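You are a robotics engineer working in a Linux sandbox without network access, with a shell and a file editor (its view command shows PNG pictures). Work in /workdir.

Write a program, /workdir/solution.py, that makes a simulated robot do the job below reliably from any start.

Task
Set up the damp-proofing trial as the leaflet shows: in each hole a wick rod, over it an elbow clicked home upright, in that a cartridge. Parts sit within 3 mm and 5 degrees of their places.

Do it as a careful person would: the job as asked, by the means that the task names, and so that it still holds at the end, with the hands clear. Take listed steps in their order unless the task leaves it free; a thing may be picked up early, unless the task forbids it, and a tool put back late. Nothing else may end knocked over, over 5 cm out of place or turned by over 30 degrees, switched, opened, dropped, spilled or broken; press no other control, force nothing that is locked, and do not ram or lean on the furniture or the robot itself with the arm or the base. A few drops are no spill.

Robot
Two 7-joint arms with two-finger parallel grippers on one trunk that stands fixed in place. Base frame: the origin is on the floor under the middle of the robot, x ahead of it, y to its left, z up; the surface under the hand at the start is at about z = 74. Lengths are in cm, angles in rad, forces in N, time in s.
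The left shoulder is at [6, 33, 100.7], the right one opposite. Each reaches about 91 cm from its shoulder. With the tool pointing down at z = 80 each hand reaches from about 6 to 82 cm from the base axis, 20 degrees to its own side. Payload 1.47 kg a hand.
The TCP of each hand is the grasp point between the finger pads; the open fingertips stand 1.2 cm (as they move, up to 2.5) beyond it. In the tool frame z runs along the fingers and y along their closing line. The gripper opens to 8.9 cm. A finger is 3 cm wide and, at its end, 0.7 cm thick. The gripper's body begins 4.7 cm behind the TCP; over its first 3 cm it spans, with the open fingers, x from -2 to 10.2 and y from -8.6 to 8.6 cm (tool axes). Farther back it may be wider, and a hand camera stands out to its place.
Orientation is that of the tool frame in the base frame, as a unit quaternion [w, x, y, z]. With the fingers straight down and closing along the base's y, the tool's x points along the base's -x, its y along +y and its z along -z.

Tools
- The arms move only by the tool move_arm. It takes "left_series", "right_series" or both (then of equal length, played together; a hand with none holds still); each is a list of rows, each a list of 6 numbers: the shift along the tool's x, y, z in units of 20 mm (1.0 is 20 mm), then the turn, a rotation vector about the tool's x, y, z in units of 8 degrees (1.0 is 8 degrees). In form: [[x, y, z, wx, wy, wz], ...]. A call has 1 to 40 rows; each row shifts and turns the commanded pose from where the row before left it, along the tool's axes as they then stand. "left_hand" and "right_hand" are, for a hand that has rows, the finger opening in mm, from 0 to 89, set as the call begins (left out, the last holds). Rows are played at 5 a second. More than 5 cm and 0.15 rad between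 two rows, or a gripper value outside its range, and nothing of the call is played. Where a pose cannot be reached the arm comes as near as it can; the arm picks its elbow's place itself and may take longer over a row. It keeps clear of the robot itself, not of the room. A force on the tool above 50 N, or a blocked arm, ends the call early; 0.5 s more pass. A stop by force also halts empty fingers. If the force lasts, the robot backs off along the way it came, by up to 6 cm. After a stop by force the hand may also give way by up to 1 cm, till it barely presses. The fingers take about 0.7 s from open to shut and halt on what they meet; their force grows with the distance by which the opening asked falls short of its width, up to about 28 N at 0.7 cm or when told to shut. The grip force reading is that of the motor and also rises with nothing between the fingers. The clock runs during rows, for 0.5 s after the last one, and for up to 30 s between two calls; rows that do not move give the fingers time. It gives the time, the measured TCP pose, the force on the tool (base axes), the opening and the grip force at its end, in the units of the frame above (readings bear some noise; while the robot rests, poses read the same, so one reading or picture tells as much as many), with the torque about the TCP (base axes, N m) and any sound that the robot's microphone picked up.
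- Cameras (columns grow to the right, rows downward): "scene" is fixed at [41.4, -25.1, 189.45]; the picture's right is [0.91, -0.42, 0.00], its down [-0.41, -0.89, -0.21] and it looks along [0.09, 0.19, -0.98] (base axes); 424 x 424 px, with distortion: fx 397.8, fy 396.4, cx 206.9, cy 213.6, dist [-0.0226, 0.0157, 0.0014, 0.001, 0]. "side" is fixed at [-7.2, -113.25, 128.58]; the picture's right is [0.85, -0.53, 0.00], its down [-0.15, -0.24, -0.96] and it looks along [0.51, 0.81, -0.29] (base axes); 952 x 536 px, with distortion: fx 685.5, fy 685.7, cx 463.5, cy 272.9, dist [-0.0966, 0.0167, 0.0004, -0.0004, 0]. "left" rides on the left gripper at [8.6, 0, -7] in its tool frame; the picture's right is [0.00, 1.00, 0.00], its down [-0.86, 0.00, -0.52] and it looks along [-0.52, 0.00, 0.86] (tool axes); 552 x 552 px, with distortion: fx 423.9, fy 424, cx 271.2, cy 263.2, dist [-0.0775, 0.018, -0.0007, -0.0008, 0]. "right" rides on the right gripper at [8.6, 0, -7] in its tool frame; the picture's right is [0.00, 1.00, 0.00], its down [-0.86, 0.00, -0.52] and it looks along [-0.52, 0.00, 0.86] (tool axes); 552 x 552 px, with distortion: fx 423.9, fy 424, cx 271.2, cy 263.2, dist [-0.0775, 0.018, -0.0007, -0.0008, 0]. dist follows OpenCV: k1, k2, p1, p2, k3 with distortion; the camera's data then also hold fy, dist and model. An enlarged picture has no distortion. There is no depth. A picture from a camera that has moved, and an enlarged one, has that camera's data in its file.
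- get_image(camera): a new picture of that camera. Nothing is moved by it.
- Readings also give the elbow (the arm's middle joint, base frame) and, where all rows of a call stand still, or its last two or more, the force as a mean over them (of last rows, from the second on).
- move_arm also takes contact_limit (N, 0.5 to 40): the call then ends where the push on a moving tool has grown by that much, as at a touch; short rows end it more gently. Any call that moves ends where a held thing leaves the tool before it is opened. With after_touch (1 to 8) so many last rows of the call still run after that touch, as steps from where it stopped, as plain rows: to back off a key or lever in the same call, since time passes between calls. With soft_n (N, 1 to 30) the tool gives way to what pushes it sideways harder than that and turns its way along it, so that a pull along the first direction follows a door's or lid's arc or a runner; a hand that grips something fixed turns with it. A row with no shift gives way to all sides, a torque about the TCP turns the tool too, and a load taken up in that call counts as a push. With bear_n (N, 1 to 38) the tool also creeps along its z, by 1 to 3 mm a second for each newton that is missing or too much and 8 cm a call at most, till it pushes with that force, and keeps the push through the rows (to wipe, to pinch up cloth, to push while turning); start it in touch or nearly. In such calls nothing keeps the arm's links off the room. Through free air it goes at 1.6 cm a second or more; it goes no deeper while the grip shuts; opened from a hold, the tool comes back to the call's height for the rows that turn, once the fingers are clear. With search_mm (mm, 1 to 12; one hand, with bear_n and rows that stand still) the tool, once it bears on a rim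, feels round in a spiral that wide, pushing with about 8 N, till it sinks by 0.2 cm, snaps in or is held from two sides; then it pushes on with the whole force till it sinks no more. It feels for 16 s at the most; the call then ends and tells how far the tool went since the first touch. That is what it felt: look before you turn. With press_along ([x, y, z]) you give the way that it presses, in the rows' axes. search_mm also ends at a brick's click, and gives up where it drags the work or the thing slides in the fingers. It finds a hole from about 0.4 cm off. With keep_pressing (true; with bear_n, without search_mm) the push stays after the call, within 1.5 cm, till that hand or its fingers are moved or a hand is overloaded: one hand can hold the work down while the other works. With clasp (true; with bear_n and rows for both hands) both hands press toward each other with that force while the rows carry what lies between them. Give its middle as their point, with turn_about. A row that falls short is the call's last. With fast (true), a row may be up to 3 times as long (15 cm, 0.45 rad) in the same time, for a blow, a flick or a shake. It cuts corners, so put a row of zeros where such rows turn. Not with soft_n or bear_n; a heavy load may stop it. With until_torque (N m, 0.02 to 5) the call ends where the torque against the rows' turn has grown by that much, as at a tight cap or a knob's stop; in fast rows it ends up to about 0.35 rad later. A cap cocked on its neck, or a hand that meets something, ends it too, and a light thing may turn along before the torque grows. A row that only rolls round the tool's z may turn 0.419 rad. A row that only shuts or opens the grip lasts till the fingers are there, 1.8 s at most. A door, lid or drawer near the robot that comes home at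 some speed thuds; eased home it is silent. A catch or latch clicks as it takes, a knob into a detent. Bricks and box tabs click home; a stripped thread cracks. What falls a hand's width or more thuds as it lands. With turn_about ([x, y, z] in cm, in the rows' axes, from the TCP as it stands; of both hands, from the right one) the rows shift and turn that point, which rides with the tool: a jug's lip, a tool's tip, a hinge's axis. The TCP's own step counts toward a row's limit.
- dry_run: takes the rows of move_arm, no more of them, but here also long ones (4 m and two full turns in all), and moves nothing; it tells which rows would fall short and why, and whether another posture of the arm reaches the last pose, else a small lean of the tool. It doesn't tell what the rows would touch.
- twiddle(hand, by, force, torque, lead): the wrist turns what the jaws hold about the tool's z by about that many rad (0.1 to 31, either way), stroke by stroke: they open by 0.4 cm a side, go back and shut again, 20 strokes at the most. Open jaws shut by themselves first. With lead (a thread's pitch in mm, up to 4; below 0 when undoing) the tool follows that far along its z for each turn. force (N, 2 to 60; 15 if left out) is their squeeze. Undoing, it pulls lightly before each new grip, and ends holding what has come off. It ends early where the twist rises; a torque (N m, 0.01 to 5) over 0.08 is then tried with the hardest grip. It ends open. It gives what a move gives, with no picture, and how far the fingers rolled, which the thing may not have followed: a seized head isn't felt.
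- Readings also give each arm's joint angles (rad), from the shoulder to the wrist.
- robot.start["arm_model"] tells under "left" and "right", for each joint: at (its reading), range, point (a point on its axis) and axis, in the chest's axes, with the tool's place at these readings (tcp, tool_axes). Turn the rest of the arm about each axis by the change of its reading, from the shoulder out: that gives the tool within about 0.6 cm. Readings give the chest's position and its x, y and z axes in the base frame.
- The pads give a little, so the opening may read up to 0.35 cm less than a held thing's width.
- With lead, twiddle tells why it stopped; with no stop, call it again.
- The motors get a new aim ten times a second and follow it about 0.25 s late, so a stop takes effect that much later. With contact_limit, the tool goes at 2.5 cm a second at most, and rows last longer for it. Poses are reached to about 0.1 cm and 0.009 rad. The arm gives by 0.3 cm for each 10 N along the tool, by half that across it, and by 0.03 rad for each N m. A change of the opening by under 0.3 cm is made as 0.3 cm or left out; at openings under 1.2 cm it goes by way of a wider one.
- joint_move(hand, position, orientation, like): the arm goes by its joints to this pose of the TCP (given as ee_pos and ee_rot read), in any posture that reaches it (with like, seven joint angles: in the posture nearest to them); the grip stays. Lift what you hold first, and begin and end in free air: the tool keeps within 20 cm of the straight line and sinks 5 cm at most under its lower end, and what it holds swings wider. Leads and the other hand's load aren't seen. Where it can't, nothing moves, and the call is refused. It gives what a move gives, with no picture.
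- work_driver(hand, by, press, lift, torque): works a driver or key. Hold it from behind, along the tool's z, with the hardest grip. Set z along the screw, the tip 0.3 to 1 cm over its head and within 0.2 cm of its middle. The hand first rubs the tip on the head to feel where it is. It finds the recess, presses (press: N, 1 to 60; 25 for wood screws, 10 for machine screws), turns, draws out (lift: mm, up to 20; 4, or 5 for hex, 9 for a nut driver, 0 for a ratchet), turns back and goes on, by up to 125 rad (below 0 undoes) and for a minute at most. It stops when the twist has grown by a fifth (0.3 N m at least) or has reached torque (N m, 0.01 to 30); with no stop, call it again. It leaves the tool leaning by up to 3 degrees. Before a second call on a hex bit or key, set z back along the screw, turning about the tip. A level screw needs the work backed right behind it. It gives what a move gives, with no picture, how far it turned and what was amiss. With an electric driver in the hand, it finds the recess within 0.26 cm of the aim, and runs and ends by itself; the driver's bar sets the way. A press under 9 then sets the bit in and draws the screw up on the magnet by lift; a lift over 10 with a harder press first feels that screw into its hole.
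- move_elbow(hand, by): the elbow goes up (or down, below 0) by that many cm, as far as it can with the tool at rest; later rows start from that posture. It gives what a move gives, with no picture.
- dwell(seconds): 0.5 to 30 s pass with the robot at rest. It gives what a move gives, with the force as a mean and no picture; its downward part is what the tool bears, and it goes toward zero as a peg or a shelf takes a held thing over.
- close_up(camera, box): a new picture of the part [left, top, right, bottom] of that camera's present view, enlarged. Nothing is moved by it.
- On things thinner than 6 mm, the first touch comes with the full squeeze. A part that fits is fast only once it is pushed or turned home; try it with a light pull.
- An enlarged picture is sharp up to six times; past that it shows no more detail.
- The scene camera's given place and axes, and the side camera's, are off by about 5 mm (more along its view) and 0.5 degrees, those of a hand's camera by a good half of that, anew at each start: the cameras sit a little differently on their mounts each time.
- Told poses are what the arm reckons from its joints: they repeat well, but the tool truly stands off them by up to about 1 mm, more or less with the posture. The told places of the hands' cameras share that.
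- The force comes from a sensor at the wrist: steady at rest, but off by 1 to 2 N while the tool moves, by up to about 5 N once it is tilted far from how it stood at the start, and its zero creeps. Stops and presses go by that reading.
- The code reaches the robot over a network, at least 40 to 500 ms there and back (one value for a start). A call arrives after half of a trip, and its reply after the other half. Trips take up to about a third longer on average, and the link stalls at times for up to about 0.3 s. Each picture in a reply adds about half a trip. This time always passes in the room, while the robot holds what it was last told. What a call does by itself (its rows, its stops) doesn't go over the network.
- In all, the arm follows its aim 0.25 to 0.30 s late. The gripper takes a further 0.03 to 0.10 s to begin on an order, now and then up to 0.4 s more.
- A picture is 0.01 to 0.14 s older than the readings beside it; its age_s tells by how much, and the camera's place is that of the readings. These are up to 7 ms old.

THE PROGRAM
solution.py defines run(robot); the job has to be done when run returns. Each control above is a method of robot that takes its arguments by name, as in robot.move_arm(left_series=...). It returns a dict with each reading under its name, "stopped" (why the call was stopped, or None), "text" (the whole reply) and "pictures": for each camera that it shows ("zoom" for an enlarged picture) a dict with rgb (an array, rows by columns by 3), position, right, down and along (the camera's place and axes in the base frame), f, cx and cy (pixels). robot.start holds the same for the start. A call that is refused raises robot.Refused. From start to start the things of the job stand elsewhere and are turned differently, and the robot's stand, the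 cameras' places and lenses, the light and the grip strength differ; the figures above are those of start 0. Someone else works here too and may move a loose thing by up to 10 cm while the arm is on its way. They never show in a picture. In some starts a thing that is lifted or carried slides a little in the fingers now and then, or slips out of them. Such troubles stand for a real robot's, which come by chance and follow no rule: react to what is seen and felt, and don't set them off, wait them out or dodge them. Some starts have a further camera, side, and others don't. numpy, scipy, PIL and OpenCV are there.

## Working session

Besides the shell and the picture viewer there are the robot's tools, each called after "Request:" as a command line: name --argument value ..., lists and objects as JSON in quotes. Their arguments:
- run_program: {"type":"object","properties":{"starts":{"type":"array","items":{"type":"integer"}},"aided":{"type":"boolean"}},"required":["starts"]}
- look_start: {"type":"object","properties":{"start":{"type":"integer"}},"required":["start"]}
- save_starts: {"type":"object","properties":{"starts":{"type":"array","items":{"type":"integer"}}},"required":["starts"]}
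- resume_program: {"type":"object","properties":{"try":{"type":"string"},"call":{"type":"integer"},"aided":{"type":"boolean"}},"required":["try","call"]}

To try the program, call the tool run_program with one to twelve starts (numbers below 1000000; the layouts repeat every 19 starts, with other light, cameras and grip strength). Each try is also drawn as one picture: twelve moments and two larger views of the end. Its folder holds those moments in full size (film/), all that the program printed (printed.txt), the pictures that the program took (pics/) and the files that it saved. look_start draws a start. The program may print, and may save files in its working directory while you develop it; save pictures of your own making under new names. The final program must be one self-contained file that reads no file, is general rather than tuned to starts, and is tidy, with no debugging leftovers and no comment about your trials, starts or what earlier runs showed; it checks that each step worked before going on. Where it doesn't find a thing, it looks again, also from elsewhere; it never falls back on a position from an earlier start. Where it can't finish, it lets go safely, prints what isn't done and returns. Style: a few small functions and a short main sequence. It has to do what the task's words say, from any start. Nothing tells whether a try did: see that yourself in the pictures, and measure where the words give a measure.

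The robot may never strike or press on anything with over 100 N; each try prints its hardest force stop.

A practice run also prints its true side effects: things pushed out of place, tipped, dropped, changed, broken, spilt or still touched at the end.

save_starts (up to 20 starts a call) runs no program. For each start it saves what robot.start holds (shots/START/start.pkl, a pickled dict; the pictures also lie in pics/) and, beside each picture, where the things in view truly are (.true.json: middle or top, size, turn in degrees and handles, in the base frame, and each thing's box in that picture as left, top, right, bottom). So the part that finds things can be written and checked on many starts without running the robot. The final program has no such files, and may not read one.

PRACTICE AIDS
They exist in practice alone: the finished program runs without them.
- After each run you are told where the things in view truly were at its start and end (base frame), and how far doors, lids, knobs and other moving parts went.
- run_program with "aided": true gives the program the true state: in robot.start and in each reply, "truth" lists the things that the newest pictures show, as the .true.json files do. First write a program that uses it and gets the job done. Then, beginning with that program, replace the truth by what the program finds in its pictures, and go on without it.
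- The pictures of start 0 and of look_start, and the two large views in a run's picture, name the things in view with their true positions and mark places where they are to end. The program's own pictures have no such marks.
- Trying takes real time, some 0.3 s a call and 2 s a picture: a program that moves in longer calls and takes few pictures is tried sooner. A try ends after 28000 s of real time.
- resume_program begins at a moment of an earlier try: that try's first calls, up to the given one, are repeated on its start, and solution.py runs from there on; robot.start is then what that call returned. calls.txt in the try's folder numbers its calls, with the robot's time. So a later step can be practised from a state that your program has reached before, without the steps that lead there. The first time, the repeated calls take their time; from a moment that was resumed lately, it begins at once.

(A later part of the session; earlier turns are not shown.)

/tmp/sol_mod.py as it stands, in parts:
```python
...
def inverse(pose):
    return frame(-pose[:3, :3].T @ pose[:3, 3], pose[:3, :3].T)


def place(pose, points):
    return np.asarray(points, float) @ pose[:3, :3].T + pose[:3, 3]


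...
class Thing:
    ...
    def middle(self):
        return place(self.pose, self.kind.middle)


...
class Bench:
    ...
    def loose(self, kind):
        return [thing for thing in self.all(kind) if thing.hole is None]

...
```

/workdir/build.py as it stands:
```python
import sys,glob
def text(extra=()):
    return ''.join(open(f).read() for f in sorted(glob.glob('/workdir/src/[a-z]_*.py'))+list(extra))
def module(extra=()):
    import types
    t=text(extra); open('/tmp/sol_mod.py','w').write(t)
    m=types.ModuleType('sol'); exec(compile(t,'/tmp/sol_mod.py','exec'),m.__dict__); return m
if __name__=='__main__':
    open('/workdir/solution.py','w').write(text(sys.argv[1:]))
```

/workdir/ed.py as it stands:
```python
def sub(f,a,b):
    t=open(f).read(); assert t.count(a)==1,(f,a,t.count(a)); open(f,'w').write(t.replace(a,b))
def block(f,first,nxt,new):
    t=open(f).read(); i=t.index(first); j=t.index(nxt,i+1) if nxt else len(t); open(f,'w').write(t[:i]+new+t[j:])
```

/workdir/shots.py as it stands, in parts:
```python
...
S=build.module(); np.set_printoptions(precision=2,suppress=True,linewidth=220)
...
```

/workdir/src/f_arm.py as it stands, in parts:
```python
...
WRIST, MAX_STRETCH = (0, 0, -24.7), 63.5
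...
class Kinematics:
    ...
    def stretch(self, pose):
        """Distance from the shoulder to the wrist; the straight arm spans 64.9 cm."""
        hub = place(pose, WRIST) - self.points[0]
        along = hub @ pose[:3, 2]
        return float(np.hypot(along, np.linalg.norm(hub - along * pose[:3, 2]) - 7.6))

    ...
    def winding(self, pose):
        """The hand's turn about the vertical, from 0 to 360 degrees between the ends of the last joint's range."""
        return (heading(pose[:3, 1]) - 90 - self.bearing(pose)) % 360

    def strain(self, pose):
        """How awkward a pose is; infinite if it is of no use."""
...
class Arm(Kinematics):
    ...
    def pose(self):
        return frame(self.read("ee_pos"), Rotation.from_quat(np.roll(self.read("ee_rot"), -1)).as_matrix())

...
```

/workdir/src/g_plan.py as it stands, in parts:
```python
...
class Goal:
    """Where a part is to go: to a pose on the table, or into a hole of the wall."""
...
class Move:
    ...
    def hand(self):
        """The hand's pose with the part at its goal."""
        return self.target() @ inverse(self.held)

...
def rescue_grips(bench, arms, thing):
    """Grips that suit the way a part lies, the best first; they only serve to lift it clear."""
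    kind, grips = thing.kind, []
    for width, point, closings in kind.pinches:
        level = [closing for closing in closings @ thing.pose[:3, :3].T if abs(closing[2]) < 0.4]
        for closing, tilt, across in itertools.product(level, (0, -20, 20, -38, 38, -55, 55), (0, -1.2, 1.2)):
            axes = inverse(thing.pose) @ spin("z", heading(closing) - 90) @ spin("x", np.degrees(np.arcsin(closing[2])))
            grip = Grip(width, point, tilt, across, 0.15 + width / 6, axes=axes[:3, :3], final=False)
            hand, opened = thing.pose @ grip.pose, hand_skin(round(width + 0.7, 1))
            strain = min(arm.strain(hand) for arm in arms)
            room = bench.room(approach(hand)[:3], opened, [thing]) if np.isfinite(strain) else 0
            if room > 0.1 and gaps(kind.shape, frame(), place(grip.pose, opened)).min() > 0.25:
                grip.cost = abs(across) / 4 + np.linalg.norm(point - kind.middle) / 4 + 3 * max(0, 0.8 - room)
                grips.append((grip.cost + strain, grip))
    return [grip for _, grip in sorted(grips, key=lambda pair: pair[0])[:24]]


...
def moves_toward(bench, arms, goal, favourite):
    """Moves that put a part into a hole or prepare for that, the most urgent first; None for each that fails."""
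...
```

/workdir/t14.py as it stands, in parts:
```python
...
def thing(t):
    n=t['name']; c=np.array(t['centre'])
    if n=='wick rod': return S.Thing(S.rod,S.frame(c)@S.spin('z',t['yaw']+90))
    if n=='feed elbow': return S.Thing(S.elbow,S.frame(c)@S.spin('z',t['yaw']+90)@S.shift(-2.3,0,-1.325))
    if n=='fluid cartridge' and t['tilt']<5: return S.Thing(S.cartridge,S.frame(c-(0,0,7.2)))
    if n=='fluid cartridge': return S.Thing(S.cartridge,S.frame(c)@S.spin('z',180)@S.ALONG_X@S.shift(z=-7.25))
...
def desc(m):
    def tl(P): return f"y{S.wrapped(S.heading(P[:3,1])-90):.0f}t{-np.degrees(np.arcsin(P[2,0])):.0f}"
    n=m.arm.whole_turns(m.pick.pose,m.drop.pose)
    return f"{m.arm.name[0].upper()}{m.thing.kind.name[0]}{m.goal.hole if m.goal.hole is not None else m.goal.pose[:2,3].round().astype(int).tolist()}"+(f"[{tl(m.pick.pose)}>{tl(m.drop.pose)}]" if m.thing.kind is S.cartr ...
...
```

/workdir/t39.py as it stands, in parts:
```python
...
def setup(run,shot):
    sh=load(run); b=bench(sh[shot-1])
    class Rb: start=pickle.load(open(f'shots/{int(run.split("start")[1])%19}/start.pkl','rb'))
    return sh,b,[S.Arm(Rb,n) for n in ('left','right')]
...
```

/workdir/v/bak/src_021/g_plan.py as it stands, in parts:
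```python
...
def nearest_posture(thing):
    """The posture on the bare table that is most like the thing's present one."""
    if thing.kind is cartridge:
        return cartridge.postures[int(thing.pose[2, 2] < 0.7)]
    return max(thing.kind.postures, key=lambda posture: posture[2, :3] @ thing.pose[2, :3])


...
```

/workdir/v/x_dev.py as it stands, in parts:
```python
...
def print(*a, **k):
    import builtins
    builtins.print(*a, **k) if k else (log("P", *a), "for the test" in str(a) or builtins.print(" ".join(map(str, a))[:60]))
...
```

```bash
cd /workdir && cat src/f_arm.py v/x_dev.py; cat sm.sh; cat seg.py
```

```text
# ---------------------------------------------------------------- the arms

WRIST, MAX_STRETCH = (0, 0, -24.7), 63.5
TOUCH, LOST = "as much as was asked", "left the tool"


class Kinematics:
    """One arm's joints, to find out where it reaches and in which posture."""

    SWIVELS = np.array([-0.8, -0.5, -0.25, 0.0, 0.3, 0.6])

    def __init__(self, start, name):
        model = start["arm_model"][name]
        chest = frame(start["chest position"], np.transpose(start["chest axes"]))
        self.rest, self.limits = np.array(model["at"]), np.array(model["range"])
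        self.axes = np.array(model["axis"]) @ chest[:3, :3].T
        self.points = place(chest, model["point"])
        self.tool = chest @ frame(model["tcp"], np.transpose(model["tool_axes"]))
        self.side = 1 if name == "left" else -1

    def forward(self, joints):
        """Tool places, axes and Jacobians for a batch of joint angles."""
        vectors = (joints - self.rest)[:, :, None] * self.axes
        turns = Rotation.from_rotvec(vectors.reshape(-1, 3)).as_matrix().reshape(-1, 7, 3, 3)
        turn, offset = np.tile(np.eye(3), (len(joints), 1, 1)), np.zeros((len(joints), 3))
        axes, points = np.zeros_like(vectors), np.zeros_like(vectors)
        for j in range(7):
            axes[:, j], points[:, j] = turn @ self.axes[j], turn @ self.points[j] + offset
            turn = turn @ turns[:, j]
            offset = points[:, j] - turn @ self.points[j]
        tcp = turn @ self.tool[:3, 3] + offset
        jacobian = np.concatenate([np.cross(axes, tcp[:, None] - points), 30 * axes], 2)
        return tcp, turn @ self.tool[:3, :3], jacobian.transpose(0, 2, 1)

    def stretch(self, pose):
        """Distance from the shoulder to the wrist; the straight arm spans 64.9 cm."""
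        hub = place(pose, WRIST) - self.points[0]
        along = hub @ pose[:3, 2]
        return float(np.hypot(along, np.linalg.norm(hub - along * pose[:3, 2]) - 7.6))

    def posture(self, pose):
        """Comfortable joint angles for a pose, or None."""
        if self.stretch(pose) > MAX_STRETCH:
            return None
        bearing = np.radians(heading(place(pose, (0, 0, -20)) - self.points[0]))
        joints = np.tile([0, -0.2, 0, 1.7, 0, 1.4, 0.0], (len(self.SWIVELS), 1))
        joints[:, 2] = self.SWIVELS
        joints[:, 0] = -self.side * bearing - self.SWIVELS
        _, turn, jacobian = self.forward(joints)
        roll_axis = jacobian[:, 3:, 6] / 30
        joints[:, 6] = np.arctan2(np.sum(np.cross(turn[:, :, 0], pose[:3, 0]) * roll_axis, 1),
                                  turn[:, :, 0] @ pose[:3, 0])
        for _ in range(25):
            tcp, turn, jacobian = self.forward(joints)
            off = Rotation.from_matrix(pose[:3, :3] @ turn.transpose(0, 2, 1)).as_rotvec()
            error = np.c_[pose[:3, 3] - tcp, 30 * off]
            if np.abs(error).max() < 0.02:
                break
            jacobian[:, :, 2] = 0
            damped = jacobian @ jacobian.transpose(0, 2, 1) + 2 * np.eye(6)
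            change = (jacobian.transpose(0, 2, 1) @ np.linalg.solve(damped, error[:, :, None]))[:, :, 0]
            joints += change / np.maximum(1, np.abs(change).max(1, keepdims=True) / 0.5)
        joints[:, 6] = (joints[:, 6] + np.pi) % (2 * np.pi) - np.pi
        room = np.minimum(joints - self.limits[:, 0], self.limits[:, 1] - joints)
        cost = np.abs(self.SWIVELS + 0.2) + np.maximum(0, 0.4 - room) @ (4, 4, 4, 4, 4, 4, 1.2)
        cost[(np.abs(error).max(1) > 0.1) | (room[:, :6].min(1) < 0.08)] = np.inf
        return np.clip(joints[cost.argmin()], *self.limits.T) if np.isfinite(cost.min()) else None

    def bearing(self, pose):
        return heading(pose[:3, 3] - self.points[0])

    def winding(self, pose):
        """The hand's turn about the vertical, from 0 to 360 degrees between the ends of the last joint's range."""
        return (heading(pose[:3, 1]) - 90 - self.bearing(pose)) % 360

    def strain(self, pose):
        """How awkward a pose is; infinite if it is of no use."""
        lean, stretch = np.degrees(np.arccos(np.clip(-pose[2, 2], -1, 1))), self.stretch(pose)
        from_trunk = place(pose, WRIST)[0] - self.points[0, 0]
        if lean > 63 or abs(pose[2, 1]) > 0.55 or stretch > MAX_STRETCH or from_trunk < 15:
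            return np.inf
        return (lean / 60 + 4 * abs(pose[2, 1]) + max(0, stretch - 55, 20 - from_trunk) / 6
                + max(0, abs(self.winding(pose) - 180) - 140) / 60)

    def within_reach(self, pose):
        """The pose, drawn toward the shoulder if it lies too far out."""
        back = (self.points[0] - pose[:3, 3]) * (1, 1, 0)
        for _ in range(40):
            if self.stretch(pose) > MAX_STRETCH - 0.5:
                pose = frame(back / np.linalg.norm(back)) @ pose
        return pose

    def whole_turns(self, start, goal, last_joint=None):
        """The whole turns about the vertical that keep the last joint in its range between two poses."""
        begin = self.winding(start)
        if last_joint is not None:
            begin += 360 * round((180 + self.side * np.degrees(last_joint) - begin) / 360)
        ends = [end for end in self.winding(goal) + np.array([-360, 0, 360]) if abs(end - 180) < 186]
        needed = min(ends, key=lambda end: abs(end - begin)) - begin + self.bearing(goal) - self.bearing(start)
        return round((needed - np.degrees(turn_between(start, goal)[2])) / 360)


class Setback(Exception):
    """A step went wrong and has to be taken again."""


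def insist(trouble):
    """Take any trouble, such as a move that ended early, as a setback."""
    if trouble:
        raise Setback(trouble)


class Arm(Kinematics):
    """One arm with its gripper and its camera."""

    def __init__(self, robot, name):
        super().__init__(robot.start, name)
        self.robot, self.name, self.reply = robot, name, robot.start
        self.cast, self.mount, self.camera_error, self.wall, self.snapped = (0, 0), frame(), frame(), None, False
        self.aim, self.rest_pose = self.pose, hand_pose((24, 50 * self.side, 112), 90 * self.side)

    def read(self, what):
        return np.array(self.reply[f"{self.name}_{what}"], float)

    @property
    def pose(self):
        return frame(self.read("ee_pos"), Rotation.from_quat(np.roll(self.read("ee_rot"), -1)).as_matrix())

    @property
    def gap(self):
        return float(self.read("finger_gap"))

    @property
    def skin(self):
        return hand_skin(round(max(self.gap, 0), 1))

    @property
    def resting(self):
        return distance(self.pose, self.rest_pose) < 3

    @property
    def contorted(self):
        return abs(self.read("joint angles")[2]) > 1.2

    def follow(self, way, **options):
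        """Move along poses; tells why the move ended early, if it did."""
        for first in range(0, len(way), 40):
            start, piece = self.aim, way[first:first + 40]
            self.reply = self.robot.move_arm(**{f"{self.name}_series": rows_along(start, piece)}, **options)
            self.snapped |= "snap" in self.reply["text"]
            stop = self.reply["stopped"] or ("out of reach" if "out of reach" in self.reply["text"] else None)
            self.aim = self.pose if stop else piece[-1]
            if stop and TOUCH in stop:
                line = [pose for a, b in zip([start] + piece, piece) for pose in between(a, b, 0.04)]
                self.aim = min([start] + line, key=functools.partial(distance, self.pose))
            if stop:
                return stop
        return None

    def go(self, pose, step=2.0, **options):
        return self.follow(between(self.aim, pose, step), **options)

    def slide(self, by, step=2.0, **options):
        return self.go(frame(by) @ self.aim, step, **options)

    def settle(self, pose):
        """Go to a pose in free air, and take out any clear miss."""
        if distance(self.aim, pose) > 0.02 or angle(self.aim, pose) > 0.1:
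            insist(self.go(pose, 1.0))
        if distance(self.pose, pose) > 0.13 or angle(self.pose, pose) > 0.55:
            self.aim = self.pose
            insist(self.go(pose, 1.0))

    def jaws(self, opening):
        self.follow([self.aim] * 3, **{f"{self.name}_hand": 10 * opening})

    def can_follow(self, way):
        coarse = way[::-1][::-(-len(way) // 40)][::-1]
        reply = self.robot.dry_run(**{f"{self.name}_series": rows_along(self.aim, coarse)})
        return "would fall short" not in reply["text"]

    def swing_to(self, pose):
        """Go by the joints to a pose in free air, in a comfortable posture."""
        joints = self.posture(pose)
        orientation = np.roll(Rotation.from_matrix(pose[:3, :3]).as_quat(), 1)
        like = {} if joints is None else {"like": joints.tolist()}
        try:
            self.reply = self.robot.joint_move(hand=self.name, position=pose[:3, 3].tolist(),
                                               orientation=orientation.tolist(), **like)
        except self.robot.Refused as refusal:
            raise Setback(str(refusal)) from refusal
        self.aim = self.pose if self.reply["stopped"] else pose
        insist(self.reply["stopped"])

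    def photograph(self):
        return self.robot.get_image(camera=self.name)["pictures"][self.name]

    def view(self, picture, pose, gap):
        view = View(picture, camera_pose(picture) @ self.camera_error, self.cast)
        view.hidden = view.cover(fingers(gap, PADS + LINKS[:2]), pose, 3)
        return view

    def look(self):
        return self.view(self.photograph(), self.pose, self.gap)

    def calibrate(self, shots):
        """Find the camera's tint, and its true place from where the open fingers show in its pictures."""
        picture, pose, gap = shots[0]
        self.cast = colour_cast([shot[0] for shot in shots])
        mount = self.mount = inverse(pose) @ camera_pose(picture)
        view = View({**picture, "rgb": np.max([shot[0]["rgb"] for shot in shots], 0)}, mount, self.cast)
        view.hidden[-70:] = True
        moved, share = fit([fingers(gap, PADS)], frame(), [(view, view.hidden)], (0.2, 0.2, 0.4, 0.17, 0.17, 0.17),
                           mount, reaches=(30, 20, 12, 8, 5, 3, 3))
        if share > 0.5:
            self.camera_error = inverse(moved @ mount) @ mount


# ======== dev logging
import pickle, time, traceback
np.set_printoptions(precision=2, suppress=True, linewidth=250)
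LOG = open("log.txt", "w"); SHOTS = []; G = {"n": 0, "pic": 0, "t0": time.time(), "time": 0, "bench": None, "truth": None}
def log(*a):
    print(*a, file=LOG, flush=True)
def ypr(P):
    return np.array([wrapped(heading(P[:3, 1]) - 90), -np.degrees(np.arcsin(np.clip(P[2, 0], -1, 1))), np.degrees(np.arcsin(P[2, 1]))]).round(1)
class Spy:
    def __init__(self, robot):
        self.r = robot; self.start = robot.start; self.Refused = robot.Refused
    def __getattr__(self, name):
        def call(**k):
            G["n"] += 1
            try:
                r = getattr(self.r, name)(**k)
            except self.Refused as e:
                log(f"  #{G['n']} {name} REFUSED {e}"); raise
            if name == "get_image":
                G["truth"] = r.get("truth"); G["pic"] += 1; G["picture"] = r["pictures"][k["camera"]]
            elif name == "dry_run":
                if "would fall short" in r["text"]: log(f"  #{G['n']} dry", r["text"][:260].replace("\n", " | "))
            else:
                h = k.get("hand") or ("left" if "left_series" in k else "right")
                P = frame(r[h + "_ee_pos"], Rotation.from_quat(np.roll(r[h + "_ee_rot"], -1)).as_matrix())
                G["time"] = r["time"]
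                extra = [l for l in r["text"].split("\n") if l.startswith("heard") or "reach" in l]
                log(f"  #{G['n']} t{r['time']:.0f} {h[0]} {'J' if name == 'joint_move' else len(k[h + '_series'])}", P[:3, 3], ypr(P), "F", np.round(r[h + "_ft_force"], 1),
                    "T", np.array(r[h + "_torque"]), "g", r[h + "_finger_gap"], "j3,7", np.array(r[h + "_joint angles"])[[2, 6]], (r["stopped"] or "")[-150:].replace("the commanded pose now lies on the row's line, as far along as the tool got", "")[-60 if "as much" in (r["stopped"] or "") else 0:], *extra)
            return r
        return call
NAMES = {"wick rod": "wick rod", "elbow": "feed elbow", "cartridge": "fluid cartridge"}
def versus(kind, pose):
    c = place(pose, {"wick rod": (0, 0, 0), "elbow": (2.3, 0, 1.325), "cartridge": (0, 0, 7.25)}[kind.name])
    T = [t for t in G["truth"] or [] if t["name"] == NAMES[kind.name]]
    if not T: return f"est {c}"
    t = min(T, key=lambda t: np.linalg.norm(t["centre"] - c))
    ax = pose[:3, 2 if kind is cartridge else 0]
    return f"est-true {c - t['centre']} axis {ax} true {t['centre']} yaw {t['yaw']} tilt {t['tilt']} ft {t.get('foot_top_z')}"
def state():
    b = G["bench"]
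    return b and dict(wall=b.wall, table=b.table, things=[(t.kind.name, t.pose, t.hole, t.seen_from) for t in b.things])
_look = Arm.look
def look(self):
    v = _look(self); p = dict(G["picture"]); p["rgb"] = cv2.imencode(".jpg", p["rgb"], [cv2.IMWRITE_JPEG_QUALITY, 97, cv2.IMWRITE_JPEG_SAMPLING_FACTOR, cv2.IMWRITE_JPEG_SAMPLING_FACTOR_444])[1]
    m = G.get("move")
    SHOTS.append(dict(n=G["n"], why=traceback.extract_stack()[-2].name, pic=p, arm=self.name, pose=self.pose, gap=self.gap, cast=self.cast, err=self.camera_error, wall=self.wall, truth=G["truth"], state=state(),
                      move=m and dict(kind=m.kind.name, held=m.held, grip=m.grip.pose, target=m.target(), hole=m.goal.hole)))
    log(f"  #{G['n']} shot {len(SHOTS) - 1} {SHOTS[-1]['why']}")
    return v
Arm.look = look
def wrap(name, after=None, before=None):
    f = globals()[name]
    def g(*a, **k):
        s = before(*a, **k) if before else None
        try:
            r = f(*a, **k)
        except Setback as e:
            log(f"! {name}: {e}"); raise
        if after: after(r, s, *a, **k)
        return r
    globals()[name] = g
def _take(m):
    G["move"] = m
    log(f"== t{G['time']:.0f} real {time.time() - G['t0']:.0f} {m.arm.name} {m.kind.name} at", m.thing.middle(), "->", m.goal.hole if m.goal.hole is not None else m.goal.pose[:3, 3], "grip", m.kind.grips.index(m.grip) if m.grip in m.kind.grips else "rescue", ypr(m.pick.pose), ypr(m.drop.pose), "open", m.pick.opening, m.drop.opening)
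def _survey(r, s, arms):
    G["bench"] = r; log("survey wall", r.wall[:3, 3], heading(r.wall[:3, 0]), [(k.name, len(r.all(k))) for k in PARTS + (rest, rack)])
def _grip(r, s, m):
    D = m.held @ m.grip.pose
    log("> grip shift", place(m.held, m.kind.middle) - place(inverse(m.grip.pose), m.kind.middle), "turn", np.degrees(Rotation.from_matrix(D[:3, :3]).as_rotvec()), "SLID" if distance(s, m.held) > 0.3 or angle(s, m.held) > 1.8 else "", versus(m.kind, m.arm.pose @ m.held))
wrap("survey", _survey); wrap("take", None, _take); wrap("deliver"); wrap("carry")
wrap("take_stock", lambda r, s, b, *a, **k: log("> stock", [(k.name, len(b.all(k))) for k in PARTS]))
wrap("check_pick", lambda r, s, m: log("> pick", versus(m.kind, m.thing.pose)))
wrap("gauge_grip", _grip, lambda m: m.held)
wrap("gauge_wall", lambda r, s, b, arms, a: log("> wall", a.name, a.wall[:3, 3], np.degrees(turn_between(frame(), a.wall)), a.wall is b.wall))
wrap("press", lambda r, s, a, *x: log("> press left", round(r[0], 2), r[1], "snap" if a.snapped else ""))
wrap("push_home", lambda r, s, m: log("> push", r)); wrap("regrip", lambda r, s, m, *a: log("> regrip", r))
wrap("set_down", None, lambda m: log("> set_down")); wrap("finish"); wrap("feed")
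wrap("inspect", lambda r, s, m: log("> inspect off", place(r, m.kind.middle) - place(m.target(), m.kind.middle), np.degrees(turn_between(m.target(), r)), versus(m.kind, r)))
_locate = Bench.locate
def locate(self, views, kind, near, itself=None):
    n = len(self.things); _locate(self, views, kind, near, itself)
    t = itself or (self.things[-1] if len(self.things) > n else None)
    log("> locate", kind.name, len(views), "shot", len(SHOTS), "known" if itself else f"patch {near}", t and f"propped {t.propped} {versus(kind, t.pose)}")
Bench.locate = locate
_run = run
def print(*a, **k):
    import builtins
    builtins.print(*a, **k) if k else (log("P", *a), "for the test" in str(a) or builtins.print(" ".join(map(str, a))[:60]))
def run(robot):
    try:
        _run(Spy(robot))
    except Exception:
        log(traceback.format_exc()); raise
    finally:
        log(f"END t{G['time']:.0f} real {time.time() - G['t0']:.0f} cpu {time.process_time():.0f}"); pickle.dump(SHOTS, open("shots.pkl", "wb"))
#!/bin/bash
# sm.sh run from count : compact summary
grep -v "^  #" runs/$1/log.txt | grep -v -E "^! (deliver|carry|feed|set_down)|^> (press|regrip|wall|inspect)" | sed -E "s/ real [0-9]+//; s/ +/ /g; s/\[ /[/g; s/ \]/]/g; s/\('wick rod', (.)\), \('elbow', (.)\), \('cartridge', (.)\)/\1\2\3/; s/ ft \[.*//; s/> grip shift/> gs/" | awk '!/^> pick/ || P' P=${4:-0} | grep -n "" | sed -n "$2,$(($2+$3))p" | cut -c1-${W:-200}
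import sys,re,glob
def seg(run,t0,t1):
    f=f'/workdir/runs/{run}/log.txt'; on=False
    for l in open(f):
        m=re.search(r' t(\d+) ',l)
        if m: on=t0<=int(m.group(1))<=t1
        if on:
            l=re.sub(r' j3,7 \[.*?\]','',l.rstrip()); l=l.replace('nd): the force on the tool changed by as much as was asked;','TOUCH').replace('; the commanded pose is now the measured one','')
            l=re.sub(r' +',' ',l).replace('[ ','[').replace(' ]',']')
            if '-T' not in sys.argv: l=re.sub(r' T \[.*?\]','',l)
            print(l[:230])
seg(sys.argv[1],int(sys.argv[2]),int(sys.argv[3]))
```

```bash
cd /workdir && python3 build.py v/x_dev.py && python3 -c "import solution"; rm -f log.txt; W=260 ./sm.sh 026_start7 1 30 1
```

```text
1:survey wall [50.87 3.07 74.] -0.04000223143266923 [555, ('wick rest', 1), ('rack', 1)]
2:> stock [555]
3:== t50 right cartridge at [39.58 -19.78 81.23] -> [38.84 -46.92 74.] grip 0 [-120. 0. -0.] [-165. 0. -0.] open 6.2 6.2
4:> pick est-true [0.09 -0.04 0.05] axis [0. 0. 1.] true [39.6, -19.7, 81.2] yaw -178.0 tilt 0
5:> pick est-true [0.09 -0.01 0.05] axis [0. -0. 1.] true [39.6, -19.7, 81.2] yaw -178.0 tilt 0
6:> gs [0.06 0.04 0.05] turn [0.02 -0.01 -0.] est-true [0.04 -0.03 -0.06] axis [0. -0. 1.] true [38.9, -46.9, 83.7] yaw 137.0 tilt 1
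7:== t101 right cartridge at [32.17 -16.75 81.23] -> [48.83 -48.93 74.] grip 0 [-150. 0. 0.] [165. 0. -0.] open 6.2 6.2
8:> pick est-true [0.06 -0.11 0.05] axis [0. 0. 1.] true [32.1, -16.7, 81.2] yaw -84.0 tilt 0
9:> pick est-true [0.06 -0.11 0.05] axis [0. 0. 1.] true [32.1, -16.7, 81.2] yaw -84.0 tilt 0
10:> DROP at [34.78 -21.73 91.95]
11:P Setback: dropped for the test
12:> locate cartridge 3 shot 9 known propped False est-true [0. -0.08 0.04] axis [-0. 0. 1.] true [34.8, -21.7, 81.2] yaw -93.0 tilt 0
13:> stock [555]
14:== t153 right cartridge at [34.8 -21.78 81.22] -> [48.83 -48.93 74.] grip 0 [103.4 -0. 0.] [60. -0. 0.] open 6.2 6.2
15:> pick est-true [-0.02 -0.1 0.05] axis [0. 0. 1.] true [34.8, -21.7, 81.2] yaw -93.0 tilt 0
16:> pick est-true [-0.03 -0.06 0.05] axis [0. 0. 1.] true [34.8, -21.7, 81.2] yaw -93.0 tilt 0
17:> DROP at [43.67 -39.01 91.94]
18:P Setback: dropped for the test
19:> locate cartridge 3 shot 15 known propped False est-true [0.01 -0.04 -0.02] axis [0.06 -1. -0.] true [43.4, -49.6, 76.1] yaw -177.0 tilt 90
20:> locate cartridge 3 shot 18 known propped False est-true [-3.12 -2.39 -0.] axis [0.8 0.6 -0.] true [32.0, -52.4, 76.1] yaw 127.0 tilt 90
21:> stock [555]
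22:== t265 left wick rod at [35.84 13.51 76.] -> 4 grip 0 [17.9 4. 0.] [-0. 4. 0.] open 3.2 3.2
23:> pick est-true [0.02 0.05 -0.] axis [0.95 0.31 -0.] true [35.8, 13.7, 76.0] yaw -72.0 tilt 90
24:> pick est-true [-0.01 -0.01 -0.] axis [0.95 0.31 -0.] true [35.8, 13.7, 76.0] yaw -72.0 tilt 90
25:> DROP at [34.77 13.43 82.51]
26:P Setback: dropped for the test
27:> locate wick rod 3 shot 30 known propped False est-true [0.06 0.02 -0.] axis [0.95 0.31 0.] true [35.8, 13.8, 76.0] yaw -72.0 tilt 90
28:> stock [555]
29:== t322 left wick rod at [37.2 9.43 76.] -> 4 grip 0 [18.2 4. -0.] [0.1 3.9 0.1] open 3.2 3.2
30:> pick est-true [-0.07 0.03 -0.] axis [0.95 0.31 -0.] true [37.2, 9.6, 76.0] yaw -72.0 tilt 90
31:> pick est-true [-0.04 -0.01 -0.] axis [0.95 0.31 -0.] true [37.2, 9.6, 76.0] yaw -72.0 tilt 90
```

```bash
cd /workdir && cat t39.py | head -40; cat t42.py; cat src/a_geom.py; W=230 ./sm.sh 026_start7 1 400 | tail -14
```

```text
from shots import *
import sys,t33
def near_view(sh,last,p):
    best=None
    for i in range(max(0,last-30),last):
        e=sh[i]; c=S.camera_pose(e['pic']); q=S.place(S.inverse(c),p)
        if q[2]>5 and abs(q[0]/q[2])<0.4 and -0.45<q[1]/q[2]<0.15 and S.gaps(S.WALL,e['state']['wall'],np.linspace(p,c[:3,3],30)).min()>0.3:
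            if best is None or q[2]<best[0]: best=(q[2],i)
    return best[1] if best else last-1
CASES=[('025_start1',123,S.elbow,0),('025_start2',121,S.elbow,0),('025_start3',137,S.elbow,1),('025_start7',141,S.elbow,0),('025_start6',131,S.cartridge,0)]
def setup(run,shot):
    sh=load(run); b=bench(sh[shot-1])
    class Rb: start=pickle.load(open(f'shots/{int(run.split("start")[1])%19}/start.pkl','rb'))
    return sh,b,[S.Arm(Rb,n) for n in ('left','right')]
if __name__=='__main__':
    ims=[]
    for run,shot,k,hole in CASES:
        sh,b,arms=setup(run,shot); print(run,[(len(b.all(x))) for x in S.PARTS])
        for t in b.loose(k):
            print('  ',t.middle(),'x',t.pose[:3,0],'z',t.pose[:3,2],[(a.name[0],k.grips.index(g)) for (a,g),st in S.picks_of(b,arms,t).items() for s in st if s.opening])
        p=b.loose(k)[0].middle() if b.loose(k) else np.array([67.7,-6.4,76.1]); ims.append(t33.tile(sh[near_view(sh,shot,p)],p,11,320))
    cv2.imwrite('v/o.png',np.hstack(ims))
from t39 import *
import time,t14
for run,shot,k,hole in CASES:
    sh,b,arms=setup(run,shot); t0=time.time()
    m=next(filter(None,S.moves_toward(b,arms,S.Goal(b,k,hole=hole),None)),None)
    print(run,f'{time.time()-t0:.0f}s',m and (t14.desc(m),m.grip.width,m.pick.opening,round(m.cost,1),S.inverse(m.held)[:3,3]))
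"""Damp-proofing trial: a wick rod, an elbow and a cartridge in each hole of the wall."""
import collections
import contextlib
import functools
import itertools

import cv2
import numpy as np
from scipy import ndimage
from scipy.spatial.transform import Rotation


# ---------------------------------------------------------------- poses (4 x 4, cm, degrees)

def frame(position=(0, 0, 0), turn=None):
    pose = np.eye(4)
    pose[:3, 3] = position
    if turn is not None:
        pose[:3, :3] = turn
    return pose


def shift(x=0.0, y=0.0, z=0.0):
    return frame((x, y, z))


def spin(axis, degrees):
    return frame(turn=Rotation.from_euler(axis, degrees, degrees=True).as_matrix())


def twist(vector):
    """The pose made of a shift and a rotation vector."""
    return frame(vector[:3], cv2.Rodrigues(np.asarray(vector[3:], float))[0])


def inverse(pose):
    return frame(-pose[:3, :3].T @ pose[:3, 3], pose[:3, :3].T)


def place(pose, points):
    return np.asarray(points, float) @ pose[:3, :3].T + pose[:3, 3]


def turn_between(a, b):
    """Rotation vector, in base axes, that takes pose a's axes to pose b's."""
    return Rotation.from_matrix(b[:3, :3] @ a[:3, :3].T).as_rotvec()


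def distance(a, b):
    return float(np.linalg.norm(a[:3, 3] - b[:3, 3]))


def angle(a, b):
    return float(np.degrees(np.linalg.norm(turn_between(a, b))))


def heading(vector):
    return float(np.degrees(np.arctan2(vector[1], vector[0])))


def wrapped(degrees):
    return (degrees + 180) % 360 - 180


def raised(pose, by):
    return shift(z=by) @ pose


def hand_pose(position=(0, 0, 0), yaw=0.0, tilt=0.0):
    """Fingers down and tilted forward toward the yaw's direction; the camera trails behind."""
    return frame(position) @ spin("z", yaw) @ spin("y", 180 - tilt)


def dotted(corners, step, least=1):
    """Evenly spaced points along a line with corners, without the first."""
    lengths = np.cumsum(np.r_[0, np.linalg.norm(np.diff(corners, axis=0), axis=1)])
    marks = np.linspace(0, lengths[-1], int(np.ceil(max(1, least, lengths[-1] / step))) + 1)[1:]
    return np.transpose([np.interp(marks, lengths, values) for values in np.transpose(corners)])


def between(a, b, step=3.0, roll=0.0, bends=()):
    """Poses on the way from a to b, straight but for its bends; roll adds whole turns about the vertical."""
    turn = turn_between(a, b)
    total = np.linalg.norm(turn + (0, 0, 2 * np.pi * roll)) + 0.3 * abs(roll)
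    points = dotted([a[:3, 3], *bends, b[:3, 3]], step, total / 0.13)
    parts = np.arange(1, len(points) + 1) / len(points)
    turns = Rotation.from_rotvec(np.outer(parts, (0, 0, 2 * np.pi * roll))) * Rotation.from_rotvec(np.outer(parts, turn))
    return [frame(point, axes @ a[:3, :3]) for point, axes in zip(points, turns.as_matrix())]


def rows_along(start, way):
    rows = []
    for before, after in zip([start] + way, way):
        step = inverse(before) @ after
        turn = Rotation.from_matrix(step[:3, :3]).as_rotvec(degrees=True)
        rows.append(np.r_[step[:3, 3] / 2, turn / 8].tolist())
    return rows
83:> gs [-0.08 0.07 0.05] turn [0.26 0.36 0.06] est-true [0.03 -0.08 -0.11] axis [-0. -0.01 1.] true [46.3, 3.0, 94.9] yaw 46.0 tilt 1
84:== t1489 right cartridge at [43.41 -49.63 76.08] -> 1 grip 3 [-86.7 -60. -0.] [-30. 30. -0.1] open 6.2 6.2
85:> gs [-0.04 -0.02 -0.08] turn [0.09 -0.06 -0.05] est-true [-0.02 0.04 0.04] axis [0. -0. 1.] true [46.4, -7.0, 94.9] yaw -75.0 tilt 0
86:== t1543 right cartridge at [28.87 -54.8 76.1] -> 0 grip 3 [36.7 -60. -0.] [90. 30. 0.1] open 6.2 6.2
87:> DROP at [44.53 -22.47 100.35]
88:P Setback: dropped for the test
89:> locate cartridge 3 shot 133 patch [43.69 -23.8 77.] propped True est [43.89 -23.47 81.22]
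90:> stock [555]
91:> stock [555]
92:> stock [555]
93:> stock [555]
94:P SKIP cartridge 0 no cartridge can be taken
95:> skip at shot 175
96:END t2188 cpu 253
```

```bash
cd /workdir && python3 - <<'E'
from ed import *
sub('src/f_arm.py','''        lean, stretch = np.degrees(np.arccos(np.clip(-pose[2, 2], -1, 1))), self.stretch(pose)
        from_trunk = place(pose, WRIST)[0] - self.points[0, 0]
        if lean > 63 or abs(pose[2, 1]) > 0.55 or stretch > MAX_STRETCH or from_trunk < 15:
            return np.inf
        return (lean / 60 + 4 * abs(pose[2, 1]) + max(0, stretch - 55, 20 - from_trunk) / 6
                + max(0, abs(self.winding(pose) - 180) - 140) / 60)
''','''        stretch, from_trunk = self.stretch(pose), place(pose, WRIST)[0] - self.points[0, 0]
        if stretch > MAX_STRETCH or from_trunk < 15:
            return np.inf
        return slant(pose) + max(0, stretch - 55, 20 - from_trunk) / 6 + max(0, abs(self.winding(pose) - 180) - 140) / 60
''')
sub('src/f_arm.py','''class Kinematics:''','''def slant(hand):
    """How far a hand is from pointing straight down; infinite if too far."""
    lean = np.degrees(np.arccos(np.clip(-hand[2, 2], -1, 1)))
    return lean / 60 + 4 * abs(hand[2, 1]) if lean < 63 and abs(hand[2, 1]) < 0.55 else np.inf


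class Kinematics:''')
sub('src/g_plan.py','''    kind, grips = thing.kind, []
''','''    kind, grips = thing.kind, []
    laid = [kind.nearest_posture(thing.pose) @ turn for turn in kind.turns]
''')
sub('src/g_plan.py','''            strain = min(arm.strain(hand) for arm in arms)
''','''            strain = min(arm.strain(hand) for arm in arms) + min(slant(pose @ grip.pose) for pose in laid) / 4
''')
E
python3 build.py v/x_dev.py && cat > t44.py <<'E'
from t39 import *
import time,t14
sh,b,arms=setup('026_start7',140)
for t in b.loose(S.cartridge): print(t.middle(), t.pose[:3,2])
t0=time.time()
m=next(filter(None,S.moves_toward(b,arms,S.Goal(b,S.cartridge,hole=0),None)),None)
print(f'{time.time()-t0:.0f}s',m and (t14.desc(m),m.grip.width,m.pick.opening,round(m.cost,1),S.inverse(m.held)[:3,3]))
E
python3 t44.py; python3 t42.py
```

```text
[ 43.9 -23.4  81.2] [ 0. -0. -1.]
9s ('Rc[37, -14][y72t38>y90t-52]', 4.2, 6.2, np.float64(2.4), array([ 0.8, -0.4,  4.9]))
025_start1 3s ('Re[35, 0][y-2t19>y0t26]', 2.35, 4.35, np.float64(3.7), array([ 2.5,  3.1, -0. ]))
025_start2 3s ('Le[40, -14][y142t-38>y180t-38]', 2.35, 3.35, np.float64(3.8), array([ 3. ,  3.1, -0. ]))
025_start3 3s ('Le[47, 55][y-91t45>y-0t-45]s60', 2.35, 3.05, np.float64(5.3), array([3.7, 0. , 1.9]))
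025_start7 6s ('Re[37, -17][y-23t20>y-15t20]', 2.7, 3.7, np.float64(1.7), array([-0.6,  0.2,  3.9]))
025_start6 2s None
```

```bash
cd /workdir && cp -r src v/bak/src_027 && grep -c "for the test" solution.py; tail -5 solution.py
```

```text
1
        _run(Spy(robot))
    except Exception:
        log(traceback.format_exc()); raise
    finally:
        log(f"END t{G['time']:.0f} real {time.time() - G['t0']:.0f} cpu {time.process_time():.0f}"); pickle.dump(SHOTS, open("shots.pkl", "wb"))
```

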